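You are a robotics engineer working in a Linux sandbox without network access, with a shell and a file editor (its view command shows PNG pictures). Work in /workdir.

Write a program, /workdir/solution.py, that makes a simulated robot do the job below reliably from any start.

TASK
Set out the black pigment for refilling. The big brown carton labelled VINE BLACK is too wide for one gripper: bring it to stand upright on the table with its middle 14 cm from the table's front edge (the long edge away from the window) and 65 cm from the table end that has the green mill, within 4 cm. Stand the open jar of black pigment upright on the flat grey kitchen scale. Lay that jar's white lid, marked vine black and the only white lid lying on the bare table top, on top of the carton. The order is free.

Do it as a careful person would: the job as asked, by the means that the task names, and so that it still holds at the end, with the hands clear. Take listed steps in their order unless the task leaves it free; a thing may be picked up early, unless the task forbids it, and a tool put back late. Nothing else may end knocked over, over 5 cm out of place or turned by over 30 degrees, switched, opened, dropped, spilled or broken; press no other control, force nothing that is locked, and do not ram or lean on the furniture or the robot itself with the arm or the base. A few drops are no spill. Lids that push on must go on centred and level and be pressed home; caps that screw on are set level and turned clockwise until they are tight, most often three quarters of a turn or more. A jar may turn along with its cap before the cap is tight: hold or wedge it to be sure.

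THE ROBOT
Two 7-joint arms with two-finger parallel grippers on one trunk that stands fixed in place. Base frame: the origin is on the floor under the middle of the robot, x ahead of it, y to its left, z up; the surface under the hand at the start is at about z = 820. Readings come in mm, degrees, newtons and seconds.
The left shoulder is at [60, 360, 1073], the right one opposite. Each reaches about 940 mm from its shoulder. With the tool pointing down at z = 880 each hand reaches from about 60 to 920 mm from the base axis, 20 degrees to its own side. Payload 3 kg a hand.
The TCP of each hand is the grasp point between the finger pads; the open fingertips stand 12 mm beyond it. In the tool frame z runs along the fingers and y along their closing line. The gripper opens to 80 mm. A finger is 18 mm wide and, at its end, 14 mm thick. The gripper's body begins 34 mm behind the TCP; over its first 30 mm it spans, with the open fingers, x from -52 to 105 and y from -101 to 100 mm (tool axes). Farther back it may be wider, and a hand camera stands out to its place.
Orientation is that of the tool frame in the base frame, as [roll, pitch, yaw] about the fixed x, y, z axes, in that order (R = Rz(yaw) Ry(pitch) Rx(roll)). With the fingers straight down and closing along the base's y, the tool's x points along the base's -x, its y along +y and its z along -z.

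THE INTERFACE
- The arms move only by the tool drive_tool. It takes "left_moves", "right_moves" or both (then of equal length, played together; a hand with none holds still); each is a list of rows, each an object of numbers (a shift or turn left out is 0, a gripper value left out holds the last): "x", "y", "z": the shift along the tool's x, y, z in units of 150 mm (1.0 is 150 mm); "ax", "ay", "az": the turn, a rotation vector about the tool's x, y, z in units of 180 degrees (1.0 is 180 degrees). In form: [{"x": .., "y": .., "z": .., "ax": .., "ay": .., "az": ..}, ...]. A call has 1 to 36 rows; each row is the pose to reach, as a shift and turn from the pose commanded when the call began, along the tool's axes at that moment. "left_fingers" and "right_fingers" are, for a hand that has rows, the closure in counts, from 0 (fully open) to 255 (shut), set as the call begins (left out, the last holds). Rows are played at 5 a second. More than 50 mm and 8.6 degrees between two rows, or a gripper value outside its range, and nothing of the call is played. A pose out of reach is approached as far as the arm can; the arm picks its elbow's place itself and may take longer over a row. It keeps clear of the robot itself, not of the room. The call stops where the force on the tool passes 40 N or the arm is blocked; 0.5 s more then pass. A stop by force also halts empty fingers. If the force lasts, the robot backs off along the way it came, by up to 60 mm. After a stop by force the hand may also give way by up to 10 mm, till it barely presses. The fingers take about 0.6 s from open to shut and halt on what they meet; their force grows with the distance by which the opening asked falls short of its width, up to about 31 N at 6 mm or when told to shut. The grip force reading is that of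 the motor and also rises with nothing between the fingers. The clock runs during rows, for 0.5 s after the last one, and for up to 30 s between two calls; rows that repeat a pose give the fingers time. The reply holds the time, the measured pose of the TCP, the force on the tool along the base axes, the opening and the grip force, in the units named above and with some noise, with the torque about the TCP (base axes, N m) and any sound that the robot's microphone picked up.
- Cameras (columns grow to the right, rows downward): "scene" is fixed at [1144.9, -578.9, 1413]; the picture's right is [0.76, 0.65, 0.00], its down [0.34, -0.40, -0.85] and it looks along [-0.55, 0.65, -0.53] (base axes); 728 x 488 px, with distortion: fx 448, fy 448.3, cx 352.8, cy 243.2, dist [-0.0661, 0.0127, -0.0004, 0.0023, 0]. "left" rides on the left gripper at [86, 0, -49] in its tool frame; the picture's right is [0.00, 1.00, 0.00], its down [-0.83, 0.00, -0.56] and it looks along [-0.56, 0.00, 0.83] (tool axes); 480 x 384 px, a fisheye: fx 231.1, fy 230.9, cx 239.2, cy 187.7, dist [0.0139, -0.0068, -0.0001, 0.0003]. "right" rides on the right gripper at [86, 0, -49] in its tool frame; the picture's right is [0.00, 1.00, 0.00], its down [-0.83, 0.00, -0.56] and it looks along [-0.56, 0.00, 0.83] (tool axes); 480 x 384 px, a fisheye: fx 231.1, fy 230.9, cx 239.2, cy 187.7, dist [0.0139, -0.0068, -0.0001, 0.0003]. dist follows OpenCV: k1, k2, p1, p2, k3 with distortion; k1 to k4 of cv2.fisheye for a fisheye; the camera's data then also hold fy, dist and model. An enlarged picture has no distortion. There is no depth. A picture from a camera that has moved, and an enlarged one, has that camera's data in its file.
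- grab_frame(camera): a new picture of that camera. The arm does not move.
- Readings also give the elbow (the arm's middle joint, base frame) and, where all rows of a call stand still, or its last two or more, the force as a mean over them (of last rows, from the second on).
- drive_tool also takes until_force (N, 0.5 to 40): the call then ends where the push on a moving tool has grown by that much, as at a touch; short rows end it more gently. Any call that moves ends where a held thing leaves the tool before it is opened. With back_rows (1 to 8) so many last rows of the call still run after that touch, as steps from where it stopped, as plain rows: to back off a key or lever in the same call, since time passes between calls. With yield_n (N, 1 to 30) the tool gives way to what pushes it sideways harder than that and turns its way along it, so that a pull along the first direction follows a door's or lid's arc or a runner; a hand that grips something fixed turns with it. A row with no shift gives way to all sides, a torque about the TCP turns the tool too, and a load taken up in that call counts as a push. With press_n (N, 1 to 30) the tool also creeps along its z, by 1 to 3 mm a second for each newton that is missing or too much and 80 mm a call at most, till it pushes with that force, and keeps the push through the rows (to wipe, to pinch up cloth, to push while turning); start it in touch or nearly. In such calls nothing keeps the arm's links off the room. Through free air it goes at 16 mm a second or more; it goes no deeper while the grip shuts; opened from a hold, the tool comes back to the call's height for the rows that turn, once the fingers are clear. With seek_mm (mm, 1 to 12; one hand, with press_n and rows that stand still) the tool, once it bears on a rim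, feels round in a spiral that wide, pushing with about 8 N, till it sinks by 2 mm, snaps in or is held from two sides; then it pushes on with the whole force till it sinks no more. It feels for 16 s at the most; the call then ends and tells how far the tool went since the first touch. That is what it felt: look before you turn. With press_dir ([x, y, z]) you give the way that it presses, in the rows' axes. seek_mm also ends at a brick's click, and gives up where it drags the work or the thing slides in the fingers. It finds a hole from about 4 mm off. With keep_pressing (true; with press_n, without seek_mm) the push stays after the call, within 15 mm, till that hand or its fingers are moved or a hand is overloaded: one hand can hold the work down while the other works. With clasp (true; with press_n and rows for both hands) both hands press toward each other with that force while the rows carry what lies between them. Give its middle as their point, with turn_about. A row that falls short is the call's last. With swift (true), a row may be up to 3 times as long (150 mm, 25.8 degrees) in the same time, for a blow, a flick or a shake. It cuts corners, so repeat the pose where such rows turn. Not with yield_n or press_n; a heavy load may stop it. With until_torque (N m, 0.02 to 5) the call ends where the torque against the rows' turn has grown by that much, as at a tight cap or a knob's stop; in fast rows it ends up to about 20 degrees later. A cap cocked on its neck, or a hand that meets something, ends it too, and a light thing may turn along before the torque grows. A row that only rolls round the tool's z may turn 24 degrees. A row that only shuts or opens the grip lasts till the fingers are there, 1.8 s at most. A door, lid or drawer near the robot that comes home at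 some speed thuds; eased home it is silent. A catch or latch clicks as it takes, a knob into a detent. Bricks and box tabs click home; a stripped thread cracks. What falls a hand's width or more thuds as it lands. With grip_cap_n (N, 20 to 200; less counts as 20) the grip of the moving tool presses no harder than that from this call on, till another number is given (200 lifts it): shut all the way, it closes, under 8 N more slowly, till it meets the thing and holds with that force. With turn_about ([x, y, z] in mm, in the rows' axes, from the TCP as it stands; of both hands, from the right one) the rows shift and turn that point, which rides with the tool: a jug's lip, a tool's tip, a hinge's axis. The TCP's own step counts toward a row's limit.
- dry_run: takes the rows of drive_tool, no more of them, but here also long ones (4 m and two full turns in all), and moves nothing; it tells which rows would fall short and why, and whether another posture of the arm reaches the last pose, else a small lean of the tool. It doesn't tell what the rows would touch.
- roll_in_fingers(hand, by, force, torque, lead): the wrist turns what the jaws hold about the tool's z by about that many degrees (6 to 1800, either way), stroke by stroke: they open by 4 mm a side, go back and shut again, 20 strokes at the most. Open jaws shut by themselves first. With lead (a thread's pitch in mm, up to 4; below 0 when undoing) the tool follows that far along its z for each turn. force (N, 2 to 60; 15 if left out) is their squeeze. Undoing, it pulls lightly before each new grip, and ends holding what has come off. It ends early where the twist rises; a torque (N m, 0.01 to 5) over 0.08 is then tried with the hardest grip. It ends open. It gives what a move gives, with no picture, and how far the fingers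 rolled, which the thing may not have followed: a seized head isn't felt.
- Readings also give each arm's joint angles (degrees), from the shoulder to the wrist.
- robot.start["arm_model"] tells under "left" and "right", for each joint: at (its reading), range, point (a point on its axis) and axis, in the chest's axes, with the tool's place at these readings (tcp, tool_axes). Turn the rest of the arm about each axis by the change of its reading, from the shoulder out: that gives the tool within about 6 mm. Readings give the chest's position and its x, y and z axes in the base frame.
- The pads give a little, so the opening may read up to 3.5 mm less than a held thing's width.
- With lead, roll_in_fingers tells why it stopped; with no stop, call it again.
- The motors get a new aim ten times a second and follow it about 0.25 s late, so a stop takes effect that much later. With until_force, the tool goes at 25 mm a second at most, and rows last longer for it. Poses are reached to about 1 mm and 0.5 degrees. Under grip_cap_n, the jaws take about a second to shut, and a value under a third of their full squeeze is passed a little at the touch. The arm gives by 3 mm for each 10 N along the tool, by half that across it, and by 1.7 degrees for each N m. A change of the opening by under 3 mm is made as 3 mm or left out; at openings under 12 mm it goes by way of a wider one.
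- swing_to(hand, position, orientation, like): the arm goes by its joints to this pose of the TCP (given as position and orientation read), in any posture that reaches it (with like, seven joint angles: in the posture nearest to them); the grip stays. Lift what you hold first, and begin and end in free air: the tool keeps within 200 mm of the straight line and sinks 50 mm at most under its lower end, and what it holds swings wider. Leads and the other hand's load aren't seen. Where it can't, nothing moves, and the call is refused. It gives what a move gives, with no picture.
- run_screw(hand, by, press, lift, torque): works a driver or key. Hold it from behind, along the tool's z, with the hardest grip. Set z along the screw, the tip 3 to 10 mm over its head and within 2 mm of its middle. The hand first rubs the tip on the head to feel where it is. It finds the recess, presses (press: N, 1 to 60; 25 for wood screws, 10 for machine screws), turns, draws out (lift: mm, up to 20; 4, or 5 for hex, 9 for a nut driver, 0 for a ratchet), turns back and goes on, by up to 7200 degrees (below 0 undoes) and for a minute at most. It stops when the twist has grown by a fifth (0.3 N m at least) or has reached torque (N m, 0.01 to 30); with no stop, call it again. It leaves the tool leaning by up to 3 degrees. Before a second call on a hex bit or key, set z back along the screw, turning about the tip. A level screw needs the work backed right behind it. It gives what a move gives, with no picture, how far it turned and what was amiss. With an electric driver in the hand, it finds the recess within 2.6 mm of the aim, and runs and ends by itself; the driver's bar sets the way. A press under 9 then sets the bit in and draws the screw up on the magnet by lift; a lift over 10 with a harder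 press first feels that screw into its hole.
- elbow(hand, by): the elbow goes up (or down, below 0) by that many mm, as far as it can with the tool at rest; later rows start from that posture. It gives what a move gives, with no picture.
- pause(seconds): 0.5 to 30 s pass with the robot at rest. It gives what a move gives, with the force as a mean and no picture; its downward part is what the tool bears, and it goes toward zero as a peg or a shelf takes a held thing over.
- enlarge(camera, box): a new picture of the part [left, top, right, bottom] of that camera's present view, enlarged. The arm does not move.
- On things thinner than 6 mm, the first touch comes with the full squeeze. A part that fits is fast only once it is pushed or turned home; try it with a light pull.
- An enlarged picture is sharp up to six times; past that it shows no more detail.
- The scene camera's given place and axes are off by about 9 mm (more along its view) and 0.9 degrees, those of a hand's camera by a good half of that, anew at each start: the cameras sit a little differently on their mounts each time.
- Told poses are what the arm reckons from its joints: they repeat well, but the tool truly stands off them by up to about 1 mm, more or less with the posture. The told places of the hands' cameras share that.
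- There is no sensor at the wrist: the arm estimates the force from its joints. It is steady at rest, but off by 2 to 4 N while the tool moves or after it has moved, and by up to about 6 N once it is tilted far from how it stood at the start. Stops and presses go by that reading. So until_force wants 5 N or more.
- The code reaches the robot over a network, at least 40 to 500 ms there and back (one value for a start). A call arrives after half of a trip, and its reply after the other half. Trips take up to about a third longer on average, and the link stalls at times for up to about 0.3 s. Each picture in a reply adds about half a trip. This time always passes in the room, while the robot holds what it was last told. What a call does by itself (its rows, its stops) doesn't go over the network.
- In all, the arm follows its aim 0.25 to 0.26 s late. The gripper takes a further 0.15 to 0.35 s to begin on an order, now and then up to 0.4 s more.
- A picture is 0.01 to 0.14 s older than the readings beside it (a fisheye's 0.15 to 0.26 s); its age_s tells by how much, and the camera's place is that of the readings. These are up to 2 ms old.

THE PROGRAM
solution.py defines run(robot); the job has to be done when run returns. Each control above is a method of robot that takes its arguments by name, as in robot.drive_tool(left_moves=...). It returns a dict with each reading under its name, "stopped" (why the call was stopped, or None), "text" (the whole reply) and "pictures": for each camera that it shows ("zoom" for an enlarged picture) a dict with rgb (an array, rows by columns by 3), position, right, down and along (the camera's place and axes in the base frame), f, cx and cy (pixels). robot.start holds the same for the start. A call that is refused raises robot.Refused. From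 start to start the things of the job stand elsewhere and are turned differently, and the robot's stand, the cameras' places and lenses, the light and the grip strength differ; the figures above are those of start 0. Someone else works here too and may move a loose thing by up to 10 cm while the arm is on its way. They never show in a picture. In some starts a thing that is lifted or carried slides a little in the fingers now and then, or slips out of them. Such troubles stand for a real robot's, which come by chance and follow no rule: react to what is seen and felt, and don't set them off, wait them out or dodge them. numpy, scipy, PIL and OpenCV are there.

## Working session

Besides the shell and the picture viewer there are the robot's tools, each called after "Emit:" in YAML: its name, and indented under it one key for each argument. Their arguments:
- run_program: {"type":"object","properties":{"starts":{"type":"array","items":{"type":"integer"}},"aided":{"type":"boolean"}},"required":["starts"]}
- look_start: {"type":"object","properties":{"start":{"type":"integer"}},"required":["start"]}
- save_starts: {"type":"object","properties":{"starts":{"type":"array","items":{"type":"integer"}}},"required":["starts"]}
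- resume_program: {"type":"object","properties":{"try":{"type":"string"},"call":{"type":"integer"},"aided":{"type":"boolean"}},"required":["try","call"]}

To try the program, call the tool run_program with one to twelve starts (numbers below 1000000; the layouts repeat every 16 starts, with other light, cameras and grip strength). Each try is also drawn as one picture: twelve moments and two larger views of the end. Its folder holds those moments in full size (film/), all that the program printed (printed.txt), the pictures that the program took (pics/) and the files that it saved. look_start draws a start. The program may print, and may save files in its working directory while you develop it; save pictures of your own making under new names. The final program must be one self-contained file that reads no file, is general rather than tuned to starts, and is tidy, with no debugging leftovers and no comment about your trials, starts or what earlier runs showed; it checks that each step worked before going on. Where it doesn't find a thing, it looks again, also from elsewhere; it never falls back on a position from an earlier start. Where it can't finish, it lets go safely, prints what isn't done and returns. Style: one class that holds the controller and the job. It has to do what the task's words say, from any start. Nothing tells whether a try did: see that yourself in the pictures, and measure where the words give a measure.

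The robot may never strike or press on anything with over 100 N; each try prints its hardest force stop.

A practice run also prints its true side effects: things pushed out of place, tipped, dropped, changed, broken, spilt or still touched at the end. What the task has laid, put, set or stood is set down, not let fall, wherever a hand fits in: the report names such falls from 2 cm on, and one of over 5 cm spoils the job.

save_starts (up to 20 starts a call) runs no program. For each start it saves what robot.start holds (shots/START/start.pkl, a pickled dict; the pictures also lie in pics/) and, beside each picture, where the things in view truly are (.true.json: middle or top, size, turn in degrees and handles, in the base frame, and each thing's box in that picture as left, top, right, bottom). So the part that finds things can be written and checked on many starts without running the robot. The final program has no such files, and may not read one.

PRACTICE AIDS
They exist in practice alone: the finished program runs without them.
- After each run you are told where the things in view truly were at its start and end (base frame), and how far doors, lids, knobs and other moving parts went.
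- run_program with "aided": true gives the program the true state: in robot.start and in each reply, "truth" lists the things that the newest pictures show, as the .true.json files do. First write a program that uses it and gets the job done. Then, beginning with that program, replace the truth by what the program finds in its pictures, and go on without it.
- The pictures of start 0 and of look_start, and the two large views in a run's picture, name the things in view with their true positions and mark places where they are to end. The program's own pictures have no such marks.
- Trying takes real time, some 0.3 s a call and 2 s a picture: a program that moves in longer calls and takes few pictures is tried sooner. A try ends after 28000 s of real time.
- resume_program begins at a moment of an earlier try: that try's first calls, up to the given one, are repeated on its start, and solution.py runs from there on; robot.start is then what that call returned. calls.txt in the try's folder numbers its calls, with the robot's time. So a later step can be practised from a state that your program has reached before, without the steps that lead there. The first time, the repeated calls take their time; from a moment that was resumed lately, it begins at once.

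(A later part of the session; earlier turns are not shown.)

```bash
cd /workdir && ls -la . dev tmp runs | head -120 && wc -l dev/*.py && cat dev/a_head.py dev/b_geom.py
```

```text
.:
total 92
drwxr-xr-x  8 agent agent  4096 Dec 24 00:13 .
drwxr-xr-x 22 root  root   4096 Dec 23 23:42 ..
-rw-r--r--  1 agent agent   167 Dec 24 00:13 build.sh
drwxr-xr-x  2 agent agent  4096 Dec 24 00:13 dev
drwxr-xr-x  2 agent agent  4096 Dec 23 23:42 pics
drwxr-xr-x 21 agent agent  4096 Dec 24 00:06 runs
drwxr-xr-x 18 agent agent  4096 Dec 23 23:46 shots
-rw-r--r--  1 agent agent 56216 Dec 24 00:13 solution.py
drwxr-xr-x  3 agent agent  4096 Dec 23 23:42 start0
drwxr-xr-x  2 agent agent  4096 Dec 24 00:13 tmp

dev:
total 96
drwxr-xr-x 2 agent agent  4096 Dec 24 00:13 .
drwxr-xr-x 8 agent agent  4096 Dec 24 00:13 ..
-rw-r--r-- 1 agent agent  2014 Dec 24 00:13 a_head.py
-rw-r--r-- 1 agent agent  4851 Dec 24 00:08 b_geom.py
-rw-r--r-- 1 agent agent  2007 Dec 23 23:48 base.py
-rw-r--r-- 1 agent agent  1682 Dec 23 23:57 baseq.py
-rw-r--r-- 1 agent agent  4994 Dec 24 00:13 c_table.py
-rw-r--r-- 1 agent agent 10537 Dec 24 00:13 d_things.py
-rw-r--r-- 1 agent agent  3230 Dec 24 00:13 debug.py
-rw-r--r-- 1 agent agent  4633 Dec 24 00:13 e_plan.py
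-rw-r--r-- 1 agent agent 25957 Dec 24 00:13 f_job.py
-rw-r--r-- 1 agent agent   920 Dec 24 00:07 load.py
-rw-r--r-- 1 agent agent  2144 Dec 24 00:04 survey.py

runs:
total 84
drwxr-xr-x 21 agent agent 4096 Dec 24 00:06 .
drwxr-xr-x  8 agent agent 4096 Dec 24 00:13 ..
drwxr-xr-x  3 agent agent 4096 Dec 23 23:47 002_start1
drwxr-xr-x  4 agent agent 4096 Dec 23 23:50 003_start1
drwxr-xr-x  4 agent agent 4096 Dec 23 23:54 004_start3
drwxr-xr-x  4 agent agent 4096 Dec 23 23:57 005_start3
drwxr-xr-x  4 agent agent 4096 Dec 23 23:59 006_start9
drwxr-xr-x  4 agent agent 4096 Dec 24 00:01 007_start2
drwxr-xr-x  4 agent agent 4096 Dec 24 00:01 007_start8
drwxr-xr-x  4 agent agent 4096 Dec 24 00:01 007_start9
drwxr-xr-x  4 agent agent 4096 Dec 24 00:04 008_start7
drwxr-xr-x  4 agent agent 4096 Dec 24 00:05 009_start0
drwxr-xr-x  4 agent agent 4096 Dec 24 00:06 009_start1
drwxr-xr-x  4 agent agent 4096 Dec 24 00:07 009_start11
drwxr-xr-x  4 agent agent 4096 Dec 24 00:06 009_start12
drwxr-xr-x  4 agent agent 4096 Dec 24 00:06 009_start13
drwxr-xr-x  4 agent agent 4096 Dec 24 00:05 009_start14
drwxr-xr-x  4 agent agent 4096 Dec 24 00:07 009_start2
drwxr-xr-x  4 agent agent 4096 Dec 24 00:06 009_start31
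drwxr-xr-x  4 agent agent 4096 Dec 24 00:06 009_start4
drwxr-xr-x  4 agent agent 4096 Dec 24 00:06 009_start5

tmp:
total 289764
drwxr-xr-x 2 agent agent      4096 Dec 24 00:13 .
drwxr-xr-x 8 agent agent      4096 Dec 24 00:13 ..
-rw-r--r-- 1 agent agent 282729449 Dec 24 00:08 cal.pkl
-rw-r--r-- 1 agent agent   2865311 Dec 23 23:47 h0.png
-rw-r--r-- 1 agent agent   1722227 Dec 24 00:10 m.png
-rw-r--r-- 1 agent agent       622 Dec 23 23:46 mont.py
-rw-r--r-- 1 agent agent   2317201 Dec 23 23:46 sc0.png
-rw-r--r-- 1 agent agent   2410287 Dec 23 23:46 sc1.png
-rw-r--r-- 1 agent agent   2328313 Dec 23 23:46 sc2.png
-rw-r--r-- 1 agent agent   2291670 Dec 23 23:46 sc3.png
-rw-r--r-- 1 agent agent       587 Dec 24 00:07 t1.py
-rw-r--r-- 1 agent agent       561 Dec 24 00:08 t2.py
-rw-r--r-- 1 agent agent      1037 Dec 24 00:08 t3.py
-rw-r--r-- 1 agent agent      1399 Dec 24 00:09 t4.py
-rw-r--r-- 1 agent agent      1185 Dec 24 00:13 t5.py
-rw-r--r-- 1 agent agent       758 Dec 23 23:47 tr.py
   51 dev/a_head.py
  118 dev/b_geom.py
   41 dev/base.py
   41 dev/baseq.py
   96 dev/c_table.py
  209 dev/d_things.py
   53 dev/debug.py
   99 dev/e_plan.py
  491 dev/f_job.py
   17 dev/load.py
   52 dev/survey.py
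 1268 total
"""Sets out the black pigment: carton to its place, jar onto the scale, lid onto the carton.

Lengths are in mm and angles in degrees, in the base frame unless said otherwise.
"""
from itertools import combinations, product
from types import SimpleNamespace

import cv2
import numpy as np
from scipy import ndimage, sparse
from scipy.optimize import least_squares
from scipy.sparse.csgraph import dijkstra
from scipy.spatial.transform import Rotation

HANDS = ("left", "right")
UP = np.array([0.0, 0.0, 1.0])
TOOL_DOWN = np.diag([-1.0, 1.0, -1.0])
TABLE_Z = 820.0

FROM_FRONT, FROM_END = 140.0, 650.0
CARTON = np.array([130.0, 100.0, 190.0])
SCALE = np.array([220.0, 170.0, 18.0])
JAR_RADIUS, JAR_HEIGHT = 27.5, 47.0
LID_RADIUS, LID_HEIGHT = 28.0, 10.0

# The part of the room that is mapped: least x, least y, greatest x, greatest y.
WORKSPACE = (150.0, -1050.0, 1110.0, 750.0)
MAP_STEP = 2.0

UPPER_ARM, FOREARM, WRIST_BACK, WRIST_ASIDE = 326.6, 392.8, 207.0, 88.0
TWIST_RANGE = {"left": (-209.0, 119.0), "right": (-119.0, 209.0)}
FULL_OPENING = 80.0
MAX_ROWS, ROW_TIME = 36, 0.2

TRAVEL_HEIGHT = 290.0
CARRY_GAP = 15.0
CLASP_HEIGHT, CLASP_FORCE, CLASP_OPENING, CLASP_LIFT = 138.0, 27.0, 50.0, 20.0

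# Poses to look from, as (x, y, height over the table, yaw, lean) for the left and for the right hand.
EDGE_LOOKS = (((620, 380, 330, 0, -28), (470, -690, 320, -30, -28)),
              ((740, 300, 300, -175, -20), (540, -700, 320, 50, -15)),
              ((520, 300, 330, 70, -15), (500, -480, 320, 85, -28)))
MORE_EDGE_LOOKS = (((450, 300, 380, 0, -28), (400, -850, 380, 40, -28)),
                   ((450, 100, 380, -90, -20), (520, -820, 380, -40, -28)))
WORK_LOOKS = (((730, 370, 295, -90, -20), (720, -170, 300, 175, -22)),
              ((660, 130, 320, -90, -8), (540, -230, 350, 90, -15)),
              ((740, 450, 300, -175, -22), (640, -30, 340, 20, -22)),
              ((560, 330, 350, 0, -22), (660, -380, 320, 90, -22)),
              ((740, 130, 300, -190, -22), (420, -250, 380, 20, -20)))


# ---------------------------------------------------------------- geometry

def turn(axis, angle):
    return Rotation.from_euler(axis, angle, degrees=True).as_matrix()


def tool_axes(yaw, lean):
    """Fingers down, leaning toward the heading yaw; the camera is on the side opposite to that heading."""
    return turn("z", yaw) @ turn("y", -lean) @ TOOL_DOWN


def heading(angle):
    return np.array([np.cos(np.radians(angle)), np.sin(np.radians(angle))])


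def bearing(vector):
    return float(np.degrees(np.arctan2(vector[1], vector[0])))


def wrap(angle, period=360.0):
    return (angle + period / 2) % period - period / 2


def length(vectors):
    return np.linalg.norm(vectors, axis=-1)


def at_height(xy, z):
    xy = np.asarray(xy, float)[..., :2]
    return np.concatenate([xy, np.broadcast_to(z, xy.shape[:-1])[..., None]], axis=-1)


def square(centre, half):
    return centre[0] - half, centre[1] - half, centre[0] + half, centre[1] + half


def grid(area, step):
    """The xy of the cells of an area; rows run along x and columns along y."""
    xs, ys = (area[k] + step * np.arange(int(round((area[k + 2] - area[k]) / step)) + 1) for k in (0, 1))
    return np.stack(np.meshgrid(xs, ys, indexing="ij"), axis=-1)


# ---------------------------------------------------------------- hand cameras

def project(view, points):
    """Pixels of points in a fisheye view."""
    local = (points - view.position) @ view.axes
    radial = np.hypot(local[..., 0], local[..., 1]) + 1e-9
    theta = np.minimum(np.arctan2(radial, local[..., 2]), 1.6)
    bent = theta * np.polyval([*view.dist[::-1], 1.0], theta ** 2)
    return local[..., :2] * (bent / radial)[..., None] * view.focal + view.centre


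def camera_rays(view, pixels):
    """Directions of pixels in the camera's own axes."""
    flat = (np.asarray(pixels, float) - view.centre) / view.focal
    bent = length(flat) + 1e-9
    theta = bent
    for _ in range(5):
        theta = bent / np.polyval([*view.dist[::-1], 1.0], theta ** 2)
    return at_height(flat * (np.sin(theta) / bent)[..., None], np.cos(theta))


def hit_level(origin, rays, z):
    """The xy at which rays come down to the height z."""
    reach = (z - origin[..., 2]) / np.minimum(rays[..., 2], -1e-3)
    return origin[..., :2] + rays[..., :2] * reach[..., None]


def back_project(view, pixels, z):
    return hit_level(view.position, camera_rays(view, pixels) @ view.axes.T, z)


def mount_camera(view, error):
    """Sets a view's pose from the told one and the mount's error (shift and turn in the camera's axes)."""
    view.position = view.told_position + view.told_axes @ error[:3]
    view.axes = view.told_axes @ Rotation.from_rotvec(error[3:], degrees=True).as_matrix()


def make_view(hand, picture, tcp, axes, opening, error):
    """A hand camera's picture with its pose and a mask of the pixels that the gripper leaves free."""
    view = SimpleNamespace(
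        hand=hand, rgb=np.asarray(picture["rgb"], np.float32), dist=np.array(picture["dist"][:4], float),
        focal=np.array([picture["f"], picture["fy"]]), centre=np.array([picture["cx"], picture["cy"]]),
        told_position=np.array(picture["position"], float),
        told_axes=np.column_stack([picture["right"], picture["down"], picture["along"]]))
    mount_camera(view, error)
    rays = camera_rays(view, np.indices(view.rgb.shape[:2])[::-1].transpose(1, 2, 0))
    in_tool = rays @ view.axes.T @ axes
    free = (rays[..., 2] > np.cos(np.radians(59))) & (in_tool[..., 2] > -0.36 * in_tool[..., 0])
    view.free = free.astype(np.uint8)
    for side, (thickness, near, far) in product((-1, 1), ((19, -8, 16), (32, -40, 0))):
        corners = np.array(list(product((-13, 13), side * (opening / 2 + np.array([-4, thickness])), (near, far))))
        outline = cv2.convexHull(project(view, tcp + corners @ axes.T).astype(np.int32))
        cv2.fillConvexPoly(view.free, outline, 0)
    return view


def sample(view, points, image=None):
    """What a view, or an image made from it, shows at points, and at which of them it shows anything."""
    image = view.rgb if image is None else np.asarray(image, np.float32)
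    shape, count = points.shape[:-1], points.size // 3
    pixels = np.resize(project(view, points).astype(np.float32), (count // 256 + 1, 256, 2))
    values = cv2.remap(image, pixels, None, cv2.INTER_LINEAR).reshape((-1,) + image.shape[2:])[:count]
    seen = cv2.remap(view.free, pixels, None, cv2.INTER_NEAREST).ravel()[:count] > 0
    return values.reshape(shape + image.shape[2:]), seen.reshape(shape)


def steepness(view, points):
    """Cosine of the angle between the vertical and the line of sight to each point."""
    sight = view.position - points
    return sight[..., 2] / length(sight)


def blur(image, sigma):
    return cv2.GaussianBlur(np.asarray(image, np.float32), (0, 0), sigma)
```

```bash
cd /workdir && cat dev/c_table.py dev/d_things.py
```

```text
# ---------------------------------------------------------------- the table

def table_grain(view, z):
    """A view's fine texture laid out on the workspace at the height z, and where it can be trusted."""
    points = at_height(grid(WORKSPACE, MAP_STEP), z)
    shade, seen = sample(view, points, np.log(blur(view.rgb.mean(axis=2), 0.6) + 12))
    seen = ndimage.binary_erosion(seen & (steepness(view, points) > 0.55), iterations=3)
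    return (blur(shade, 0.8) - blur(shade, 2.2)) * seen, seen


def match_grain(first, second, patch=9, search=11, stride=16):
    """Pairs of places at which two laid-out views show the same bit of table."""
    reach = patch + search
    usable = ndimage.minimum_filter(first[1], 2 * patch + 1, mode="constant")
    usable &= ndimage.minimum_filter(second[1], 2 * reach + 1, mode="constant")
    pairs = []
    for i, j in np.argwhere(usable[::stride, ::stride]) * stride:
        score = cv2.matchTemplate(second[0][i - reach:i + reach + 1, j - reach:j + reach + 1],
                                  first[0][i - patch:i + patch + 1, j - patch:j + patch + 1], cv2.TM_CCOEFF_NORMED)
        a, b = np.unravel_index(score.argmax(), score.shape)
        if score[a, b] < 0.7 or not (0 < a < 2 * search and 0 < b < 2 * search):
            continue
        fine = [(lo - hi) / (2 * (lo - 2 * mid + hi) - 1e-9) for lo, mid, hi in
                (score[a - 1:a + 2, b], score[a, b - 1:b + 2])]
        pairs.append([[i, j], [i + a - search + fine[0], j + b - search + fine[1]]])
    return np.reshape(pairs, (-1, 2, 2)) * MAP_STEP + WORKSPACE[:2]


def calibrate(views, z):
    """The mount errors of both hand cameras and the table's height that make the views agree on the table."""
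    grains = [table_grain(view, z) for view in views]
    links = []
    for a, b in combinations(range(len(views)), 2):
        pairs = match_grain(grains[a], grains[b])
        if len(pairs):
            links.append([(views[k], camera_rays(views[k], project(views[k], at_height(pairs[:, side], z))))
                          for side, k in enumerate((a, b))])
    spread = np.array([4.0, 4.0, 4.0, 0.5, 0.5, 0.5] * 2 + [3.0])

    def misfit(unknown):
        for view in views:
            mount_camera(view, unknown[:6] if view.hand == "left" else unknown[6:12])
        gaps = [np.subtract(*(hit_level(view.position, rays @ view.axes.T, TABLE_Z + unknown[12])
                              for view, rays in link)).ravel() for link in links]
        return np.concatenate(gaps + [unknown / spread])

    best = least_squares(misfit, np.zeros(13), loss="soft_l1", x_scale=spread).x
    best = least_squares(misfit, best, loss="cauchy", f_scale=0.8, x_scale=spread).x
    misfit(best)
    return {"left": best[:6], "right": best[6:12]}, TABLE_Z + best[12]


def table_agreement(views, z):
    """For each cell of the workspace, how well the views agree: high on bare table, 0 off it, NaN where unseen."""
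    grains = [table_grain(view, z) for view in views]
    total, count = np.zeros((2,) + grains[0][0].shape)
    for a, b in combinations(range(len(views)), 2):
        if length(views[a].position - views[b].position) > 70:
            (first, first_seen), (second, second_seen) = grains[a], grains[b]
            total += 2 * first * second / (first ** 2 + second ** 2 + 2e-4)
            count += first_seen & second_seen
    return np.where(count > 0, total / np.maximum(count, 1), np.nan)


def find_edge(places, agreement, angles, band=40):
    """The table edge whose inward normal is one of the angles, as (angle, offset), or None if none is clear."""
    on_table = agreement - 0.22
    best = None
    for angle in angles:
        depth = places @ heading(angle)
        beyond = np.cumsum(np.bincount(np.round(depth - depth.min()).astype(int), on_table))
        if best is None or beyond.min() < best[0]:
            best = (beyond.min(), angle, depth.min() + beyond.argmin() + 0.5)
    _, angle, offset = best
    depth = places @ heading(angle) - offset
    outside, inside = agreement[(depth < 0) & (depth > -band)], agreement[(depth > 0) & (depth < band)]
    if min(len(outside), len(inside)) < 1000 or inside.mean() - outside.mean() < 0.2:
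        return None
    return angle, offset + MAP_STEP  # the texture filter smears the table outward by this much


def find_table_corner(views, z):
    """The front corner at the mill's end, which is to the robot's right, and the way in from the front edge."""
    agreement = table_agreement(views, z)
    seen = np.isfinite(agreement)
    places, agreement = grid(WORKSPACE, MAP_STEP)[seen], agreement[seen]
    front = find_edge(places, agreement, np.arange(-15, 15.1, 0.25))
    if front is None:
        return None
    strip = np.abs(places @ heading(front[0]) - front[1] - 160) < 150
    end = find_edge(places[strip], agreement[strip], [front[0] + 90])
    if end is None:
        return None
    return SimpleNamespace(xy=front[1] * heading(front[0]) + end[1] * heading(end[0]), yaw=front[0])


# ---------------------------------------------------------------- the things

def log_colours(view):
    """Log colours of a view, relative to its middling brightness and to the tint of its grey and white parts."""
    colours = np.log(blur(view.rgb, 0.7) + 10)
    lit = colours[::3, ::3][view.rgb[::3, ::3].min(axis=2) > 25]
    warmth = lit[:, 0] - lit[:, 2]
    low, high = np.percentile(warmth, (5, 25))
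    tint = lit[(warmth >= low) & (warmth <= high)].mean(axis=0)
    return colours - (tint - tint.mean()) - np.median(colours[view.free > 0])


def ramp(values, low, high):
    return np.clip((values - low) / (high - low), 0, 1)


def roughness(view):
    shade = np.log(view.rgb.mean(axis=2) + 10)
    return np.sqrt(blur((blur(shade, 0.9) - blur(shade, 1.8)) ** 2, 1.5))


def peaks(score, places, least, apart):
    """The local maxima of a score above a limit, best first, as (xy, score)."""
    found = []
    cells = np.argwhere((score > least) & (score == ndimage.maximum_filter(score, 5)))
    for cell in sorted(map(tuple, cells), key=lambda cell: -score[cell]):
        if all(length(places[cell] - xy) > apart for xy, _ in found):
            found.append((places[cell], float(score[cell])))
    return found


def mouth_contrast(views, places, floor, mouth=21.0, inner=25.5, fill=27.0):
    """How much each place looks like an open jar standing at the height floor, and the colour in it.

    The pigment shows where the mouth and the pigment's surface overlap, and the glass round it is lighter.
    """
    spokes = heading(np.arange(0, 360, 22.5)).T
    contrast = np.zeros(places.shape[:-1] + (len(spokes),))
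    colour, total = np.zeros(places.shape[:-1] + (3,)), np.zeros(places.shape[:-1])
    rim = floor + JAR_HEIGHT
    for view in views:
        weight = ramp(steepness(view, at_height(places, rim)), 0.5, 1.0) ** 2 * sample(view, at_height(places, rim))[1]
        near = weight > 0.01
        if not near.any():
            continue
        shrink = (view.position[2] - rim) / (view.position[2] - floor - fill)
        shift = (view.position[:2] - places[near]) * (1 - shrink)
        offset = length(shift)[:, None] + 1e-6
        middle = shift / offset * (mouth + np.maximum(-mouth, offset - inner * shrink)) / 2
        border = np.inf
        for centre, radius in ((-middle, mouth), (shift - middle, inner * shrink)):
            along = centre @ spokes.T
            border = np.minimum(border, along + np.sqrt(np.maximum(radius ** 2 - length(centre)[:, None] ** 2 + along ** 2, 0)))
        colours = log_colours(view)
        (core, _), (inside, _), (outside, seen) = (
            sample(view, at_height((places[near] + middle)[:, None] + reach[..., None] * spokes, rim), colours)
            for reach in (border / 2, border - 2.5, border + 2.5))
        weight = weight[near] * seen.all(axis=1)
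        contrast[near] += weight[:, None] * (outside.min(axis=2) - inside.min(axis=2))
        colour[near] += weight[:, None] * core.mean(axis=1)
        total[near] += weight
    total = total[..., None] + 1e-6
    return contrast / total, colour / total


def find_jars(views, area, floor):
    """The open jars that stand at the height floor; the lower a jar's tone, the blacker its pigment."""
    def rate(places):
        contrast, colour = mouth_contrast(views, places, floor)
        return np.sort(contrast, axis=-1)[..., 1:8].mean(axis=-1), contrast.mean(axis=-1), colour

    places = grid(area, 2.5)
    rough = peaks(rate(places)[0], places, 0.06, 1.6 * JAR_RADIUS)[:70]
    if not rough:
        return []
    places = np.array([grid(square(xy, 3), 0.5).reshape(-1, 2) for xy, _ in rough])
    jars = []
    for nearby, all_round, overall, colour in zip(places, *rate(places)):
        best = overall.argmax()
        pale = colour[best].max() > 0.55
        if all_round[best] > (0.08 if pale else 0.25):
            jars.append(SimpleNamespace(xy=nearby[best], floor=floor, radius=JAR_RADIUS, height=JAR_HEIGHT,
                                        score=all_round[best], tone=colour[best].max() + np.ptp(colour[best])))
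    return jars


def blackest(jars):
    return min((jar for jar in jars if jar.tone < -0.55 and jar.score > 0.4), key=lambda jar: jar.tone, default=None)


def find_lids(views, area, floor):
    """The white discs of the lid's size that lie at the height floor with nothing white round them."""
    spokes = heading(np.arange(0, 360, 22.5)).T
    top = floor + LID_HEIGHT

    def rate(places):
        marks, total = np.zeros(places.shape[:-1] + (3,)), np.zeros(places.shape[:-1])
        for view in views:
            middles = at_height(places, top)
            weight = ramp(steepness(view, middles), 0.35, 1.0) ** 2 * sample(view, middles)[1]
            near = weight > 0.01
            if not near.any():
                continue
            wall = (view.position[:2] - places[near]) * LID_HEIGHT / (view.position[2] - floor)
            outline = LID_RADIUS + np.maximum(wall @ spokes.T, 0)
            whiteness = log_colours(view).min(axis=2)
            (inside, _), (outside, seen), (around, _) = (
                sample(view, at_height(places[near][:, None] + reach[..., None] * spokes, top), whiteness)
                for reach in (np.full_like(outline, LID_RADIUS - 2.5), outline + 3, outline + 16))
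            weight = weight[near] * seen.all(axis=1)
            rim = np.sort(inside - outside, axis=1)
            apart = np.median(inside, axis=1) - np.sort(around, axis=1)[:, -5:].mean(axis=1)
            marks[near] += weight[:, None] * np.column_stack([rim[:, 1:8].mean(axis=1), rim.mean(axis=1), apart])
            total[near] += weight
        return marks / (total[..., None] + 1e-6)

    places = grid(area, 3.0)
    lids = []
    for xy, _ in peaks(rate(places)[..., 0], places, 0.2, LID_RADIUS)[:8]:
        nearby = grid(square(xy, 4), 0.5).reshape(-1, 2)
        marks = rate(nearby)
        best = marks[:, 1] > 0.97 * marks[:, 1].max()
        rim, _, apart = marks[best].mean(axis=0)
        lids.append(SimpleNamespace(xy=nearby[best].mean(axis=0), floor=floor, radius=LID_RADIUS, height=LID_HEIGHT,
                                    score=min(rim, apart)))
    return lids


def clearest(things, least):
    return max((thing for thing in things if thing.score > least), key=lambda thing: thing.score, default=None)


def outline_steps(view, image, poses, size, floor, spread):
    """How an image falls off across the outline of an upright block, for poses (x, y, yaw), and where that shows."""
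    signs = np.array([s for s in product((-1, 0, 1), repeat=3) if np.count_nonzero(s) == 2])
    runs = 1 - np.abs(signs)
    local = (signs[:, None] + np.linspace(-0.8, 0.8, 9)[:, None] * runs[:, None]) * size / 2
    axes, middles = turn("z", poses[:, 2:]), at_height(poses, floor + size[2] / 2)
    eye = np.einsum("kij,ki->kj", axes, view.position - middles)
    on_outline = (eye[:, None] * signs > size / 2).sum(axis=2) == 1
    offsets = np.einsum("kij,epj->kepi", axes, local)
    sight = middles[:, None, None] + offsets - view.position
    outward = np.cross(np.einsum("kij,ej->kei", axes, runs)[:, :, None], sight)
    outward *= (np.sign((outward * offsets).sum(axis=-1)) * length(sight) / (length(outward) + 1e-9))[..., None]
    (inside, seen_in), (outside, seen_out) = (
        sample(view, view.position + sight + side * outward * spread / view.focal[0], image) for side in (-1, 1))
    seen = seen_in & seen_out & on_outline[..., None]
    return (inside - outside).reshape(len(poses), -1), seen.reshape(len(poses), -1)


def find_block(views, area, size, floor, likeness, shade):
    """An upright block of a known size: roughly by what its top looks like, then exactly by its outline.

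    Its score is the share of the outline at which the views do show an edge.
    """
    step = 4.0
    places = grid(area, step)
    votes, count = np.zeros((2,) + places.shape[:2], np.float32)
    for view in views:
        tops = at_height(places, floor + size[2])
        vote, seen = sample(view, tops, likeness(view))
        weight = seen * ramp(steepness(view, tops), 0.15, 0.6)
        votes, count = votes + vote * weight, count + weight
    votes = ((votes / (count + 0.2)) ** 2).astype(np.float32)
    cells = grid(square((0, 0), step * np.ceil(length(size[:2]) / 2 / step + 8)), step)
    guesses = []
    for yaw in range(0, 180, 5):
        beyond = (np.abs(cells @ turn("z", yaw)[:2, :2]) - size[:2] / 2).max(axis=2)
        top, margin = beyond < 0, (beyond > 0) & (beyond < 20)
        fit = cv2.filter2D(votes, -1, top / top.sum() - 0.6 * margin / margin.sum(), borderType=cv2.BORDER_CONSTANT)
        guesses += [(score, np.array([*xy, yaw])) for xy, score in peaks(fit, places, max(0.15, 0.6 * fit.max()), 60)[:3]]
    starts = []
    for _, pose in sorted(guesses, key=lambda guess: -guess[0]):
        if all(length((pose - other)[:2]) > 40 or abs(wrap(pose[2] - other[2], 180)) > 25 for other in starts):
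            starts.append(pose)
    images = [shade(view) for view in views]
    nudges = np.array(list(product((0, -1, 1), repeat=3))) * [1, 1, 0.7]
    blocks = []
    for pose in starts[:4]:
        for spread, stride in [(6, 4)] * 4 + [(3, 2)] * 3 + [(1.8, 0.7)] * 3:
            steps, seen = (np.hstack(part) for part in zip(*(
                outline_steps(view, image, pose + stride * nudges, size, floor, spread)
                for view, image in zip(views, images))))
            best = ((np.tanh(steps / 0.5) * seen).sum(axis=1) / (seen.sum(axis=1) + 5)).argmax()
            pose = pose + stride * nudges[best]
        score = (seen[best] & (steps[best] > 0.1)).sum() / (seen[best].sum() + 5)
        blocks.append(SimpleNamespace(xy=pose[:2], yaw=wrap(pose[2], 180), size=size, floor=floor, score=score))
    return clearest(blocks, 0.7)


def find_carton(views, area, floor):
    def likeness(view):
        return ramp(log_colours(view) @ [1, 0, -1], 0.4, 0.6) * ramp(-roughness(view), -0.04, -0.02)

    return find_block(views, area, CARTON, floor, likeness, lambda view: log_colours(view) @ [1.0, 0.25, -1.0])


def find_scale(views, area, floor):
    def likeness(view):
        return ramp(-np.ptp(log_colours(view), axis=2), -0.25, -0.15) * ramp(-roughness(view), -0.03, -0.015)

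    plate = np.array([*SCALE[:2], 2.0])
    scale = find_block(views, area, plate, floor + SCALE[2] - plate[2], likeness,
                       lambda view: log_colours(view) @ [-1.0, 0.0, 1.5])
    if scale:
        scale.size, scale.floor = SCALE, floor
    return scale
```

```bash
cd /workdir && cat dev/e_plan.py dev/debug.py dev/load.py tmp/t5.py build.sh
```

```text
# ---------------------------------------------------------------- room to move

def side_gap(thing, xy):
    """How far places are from a block's or a round thing's sides; below 0 within them."""
    if hasattr(thing, "radius"):
        return length(xy - thing.xy) - thing.radius
    beyond = np.abs((xy - thing.xy) @ turn("z", thing.yaw)[:2, :2]) - thing.size[:2] / 2
    return length(np.maximum(beyond, 0)) + np.minimum(beyond.max(axis=-1), 0)


def top_of(thing):
    return thing.floor + (thing.height if hasattr(thing, "radius") else thing.size[2])


def clearance(balls, things):
    """The least gap between balls (x, y, z, radius) and things."""
    least = np.inf
    for thing in things:
        beyond = np.column_stack([side_gap(thing, balls[:, :2]), balls[:, 2] - top_of(thing)])
        least = min(least, (length(np.maximum(beyond, 0)) + np.minimum(beyond.max(axis=1), 0) - balls[:, 3]).min())
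    return least


def unit_across(vector, axis):
    across = vector - axis * (vector @ axis)
    return across / length(across)


def placed(balls, tcp, axes):
    balls = np.array(balls, float)
    return np.column_stack([tcp + balls[:, :3] @ axes.T, balls[:, 3]])


def finger_balls(tcp, axes, opening):
    section = ((0, 12), (14, 12), (0, -4), (14, -4), (20, -9), (26, -15), (26, -34))
    return placed([(x, side * (opening / 2 + y), z, 0) for x, side, (y, z) in product((-9, 0, 9), (-1, 1), section)],
                  tcp, axes)


def arm_balls(shoulder, tcp, axes):
    """Balls that stand for the gripper's body, the wrist and the forearm, and the reach that the arm has to spare."""
    body = [*product((-30, 0, 30), np.linspace(-101, 101, 11), (-34, -80, -125), [0]),
            *product((-52, 65, 85, 105), (-22, 0, 22), (-34, -80), [0]), (0, 0, -140, 80), (0, 0, -WRIST_BACK, 60)]
    flange = tcp - WRIST_BACK * axes[:, 2]
    wrist = flange + WRIST_ASIDE * unit_across(shoulder - flange, axes[:, 2])
    span = length(wrist - shoulder)
    out = (wrist - shoulder) / span
    along = min((span ** 2 + UPPER_ARM ** 2 - FOREARM ** 2) / (2 * span), UPPER_ARM)
    elbow = shoulder + along * out + np.sqrt(UPPER_ARM ** 2 - along ** 2) * unit_across(UP, out)
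    forearm = [(*(wrist + share * (elbow - wrist) + aside * np.cross(UP, out)), 58)
               for share, aside in product(np.linspace(0, 0.6, 7), (0, 75))]
    return np.vstack([placed(body, tcp, axes), forearm]), UPPER_ARM + FOREARM - span


def twist_of(hand, shoulder, tcp, axes):
    """About how far the last joint is turned in a pose."""
    home = unit_across(shoulder - tcp, axes[:, 2])
    twist = np.degrees(np.arctan2(np.cross(home, axes[:, 0]) @ -axes[:, 2], home @ axes[:, 0]))
    middle = np.mean(TWIST_RANGE[hand])
    return middle + wrap(twist - middle)


def plan_route(start, goal, room):
    """Corners of a way over the table that keeps off things; room tells the free gap at any places."""
    step = 6.0
    low, high = np.minimum(start, goal) - 250, np.maximum(start, goal) + 250
    low = start - step * np.round((start - low) / step)
    places = grid((*low, *high), step)

    def toll(points):
        return 1 + 200 * np.exp(-np.maximum(room(points), -30) / 6)

    def cost(first, second):
        points = np.linspace(first, second, int(length(second - first) / 2) + 2)
        return toll((points[1:] + points[:-1]) / 2).mean() * length(second - first)

    tolls, cells = toll(places).ravel(), np.arange(places[..., 0].size).reshape(places.shape[:2])
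    places, inner = places.reshape(-1, 2), cells[2:-2, 2:-2].ravel()
    ends = np.concatenate([inner + i * cells.shape[1] + j for i, j in
                           ((0, 1), (1, -2), (1, -1), (1, 0), (1, 1), (1, 2), (2, -1), (2, 1))])
    starts = np.resize(inner, ends.shape)
    costs = length(places[ends] - places[starts]) * (tolls[ends] + tolls[starts]) / 2
    first, cell = (length(places - xy).argmin() for xy in (start, goal))
    _, before = dijkstra(sparse.csr_matrix((costs, (starts, ends)), (len(places),) * 2), directed=False,
                         indices=first, return_predecessors=True)
    way = [np.asarray(goal, float)]
    while cell != first and before[cell] != first:
        cell = before[cell]
        way.append(places[cell])
    way = [np.asarray(start, float)] + way[::-1]
    spent = np.cumsum([0] + [cost(a, b) for a, b in zip(way, way[1:])])
    corners = [0]
    while corners[-1] < len(way) - 1:
        here = corners[-1]
        corners.append(next(k for k in range(len(way) - 1, here, -1)
                            if cost(way[here], way[k]) <= spent[k] - spent[here] + 25))
    return [way[k] for k in corners]




# ---- development harness
import pickle as _pk, time as _tm
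def run(robot):
    log=open('log.txt','w'); stocks=[]
    def P(*a): print(*a,file=log,flush=True)
    def r1(v): return [round(float(x),1) for x in v]
    def truth(r):
        out=[];seen=set()
        for t in r.get('truth',[]):
            n=t['name']
            if n in('stock carton','jar lid','pigment jar') and n not in seen:
                seen.add(n); out.append('%s %s y%d t%d'%(n.split()[-1],[int(x) for x in t['centre']],t['yaw'],t['tilt']))
        return out
    class W:
        start=robot.start; Refused=robot.Refused; n=0; last=[]
        def __getattr__(s,name):
            def f(**kw):
                r=getattr(robot,name)(**kw); W.n+=1
                tr=truth(r); ch=[t for t in tr if t not in W.last]; W.last=tr or W.last
                if name=='drive_tool':
                    hs=[h for h in HANDS if h+'_moves' in kw]
                    P('  #%d t%.0f n%d'%(W.n,r['t'],len(kw[hs[0]+'_moves'])),' '.join('%s=%s'%(k[-7:],v) for k,v in kw.items() if 'moves' not in k),*['%s%s F%s w%.1f'%(h[0].upper(),r1(r[h+'_position']),[round(x) for x in r[h+'_force']],r[h+'_width']) for h in hs],'STOP '+r['stopped'][:130] if r['stopped'] else '',*ch)
                elif name=='dry_run': P('  #%d dry'%W.n,r['text'][:200])
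                elif ch: P('  #%d'%W.n,name,*ch)
                return r
            return f
    def desc(t): return t and '%s z%.0f s%.2f%s'%(r1(t.xy),t.floor,t.score,' y%.1f'%t.yaw if hasattr(t,'yaw') else ' tone%.2f'%t.tone if hasattr(t,'tone') else '')
    class D(PigmentJob):
        def look(s,hands=HANDS):
            v=super().look(hands); stocks.append((W.n,[SimpleNamespace(**{**vars(x),'rgb':x.rgb.astype(np.uint8)}) for x in v],s.readings.get('truth'),s.table_z,{k:v for k,v in s.readings.items() if k not in('pictures','truth')})); return v
        def take_stock(s,v):
            t=_tm.process_time(); r=super().take_stock(v)
            P('STOCK',len(v),'goal',s.corner and r1(s.carton_goal()),'| carton',desc(s.carton),'| scale',desc(s.scale),'| jar',desc(s.jar),'| lid',desc(s.lid),'| others',len(s.other_jars),'%.1fs'%(_tm.process_time()-t)); return r
        def plan_grasp(s,th,*a):
            t=_tm.process_time(); g=super().plan_grasp(th,*a); P('GRASP to',r1(a[0]),g and {k:(v if isinstance(v,str) else round(float(v),1)) for k,v in vars(g).items()},g and 'cost %.1f'%s.grasp_cost(g,th,*a),'%.1fs'%(_tm.process_time()-t)); return g
        def plan_clasp(s):
            c=super().plan_clasp(); P('CLASP',c.half,c.lean,[(r1(a),round(b)) for a,b in c.stations]); return c
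    for nm in ('find_carton','find_jars','find_lids'):
        def wrapf(fn,nm=nm):
            def g(v,*a):
                r=fn(v,*a)
                if len(v)<=2: P('  SEE',nm,[desc(x) for x in (r if isinstance(r,list) else [r])][:3])
                return r
            return g
        globals()[nm]=wrapf(globals()[nm])
    import builtins
    globals()['print']=lambda *a,**k: (builtins.print(*a,**k), 'file' in k or builtins.print('PRINT',*a,file=log))
    t0=_tm.time(); job=D(W())
    try: job.work()
    finally:
        P('real',round(_tm.time()-t0)); _pk.dump((job.mount_error,stocks),open('looks.pkl','wb'))
import glob, pickle, json, time, sys
for _f in sorted(glob.glob('/workdir/dev/[a-h]_*.py')): exec(compile(open(_f).read(),_f,'exec'))
sys.path.insert(0,'/workdir/tmp')
from mont import mont
np.set_printoptions(precision=2,suppress=True,linewidth=200)
def mk(h,pic,st,err=np.zeros(6)):
    return make_view(h,pic,np.array(st[h+'_position']),Rotation.from_euler('xyz',st[h+'_orientation'],degrees=True).as_matrix(),st[h+'_width'],err)
def load(d):
    L=pickle.load(open(d+'/views.pkl','rb')); s=L[0]
    V=[mk(h,s['pictures'][h],s) for h in HANDS]+[mk(r['cam'],r['pictures'][r['cam']],r['state']) for r in L[1:] if 'state' in r]
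    T={}
    for t in s['truth']: T.setdefault(t['name'],t)
    return V,T
DIRS=sorted(glob.glob('/workdir/runs/009_*'))+['/workdir/runs/008_start7']
def cached():
    return pickle.load(open('/workdir/tmp/cal.pkl','rb'))
def bgr(a): return np.clip(a,0,255).astype(np.uint8)[...,::-1].copy()
exec(open('/workdir/dev/load.py').read())
for name,V,T,z,A,e in cached():
    n=int(name.split('start')[1])%16
    st=pickle.load(open(f'/workdir/shots/{n}/start.pkl','rb'))
    j=PigmentJob(SimpleNamespace(start=st)); j.table_z=z; j.corner=find_table_corner(V,z); j.in_reach=lambda p:True; j.make_way_for=lambda h:None
    ok=j.take_stock(V); c=j.plan_clasp()
    f=lambda g,*a: g and (g.hand[0],int(g.twist),g.lean,g.opening,round(float(j.grasp_cost(g,*a)),1))
    print(name,ok,'scale',j.scale.xy-T['kitchen scale pan']['top'][:2],'%.2f'%j.scale.score,len(j.other_jars),len(c.stations),end=' ')
    j.carton.yaw+=c.stations[-1][1]-c.stations[0][1]; j.carton.xy=j.carton_goal(); r=j.relay_place(); t=time.time()
    a=(j.jar,j.scale.xy,z+18); print('direct',f(j.plan_grasp(*a),*a),end=' ')
    a=(j.jar,r,z); g=j.plan_grasp(*a); print('relay',r,f(g,*a),len(j.jar_stations(g,r)),end=' '); j.jar.xy=r
    a=(j.jar,j.scale.xy,z+18); g=j.plan_grasp(*a); print(f(g,*a),g and [s[0].astype(int).tolist() for s in j.jar_stations(g,j.scale.xy)][1:-1],end=' '); j.jar.xy=j.scale.xy; j.jar.floor=z+18
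    a=(j.lid,j.carton.xy,z+190); print('lid',f(j.plan_grasp(*a),*a),'%.1fs'%(time.time()-t))
cd /workdir; cat dev/[a-f]_*.py > solution.py; [ "$1" = d ] && cat dev/debug.py >> solution.py; python3 -c "import ast;ast.parse(open('/workdir/solution.py').read())"
```

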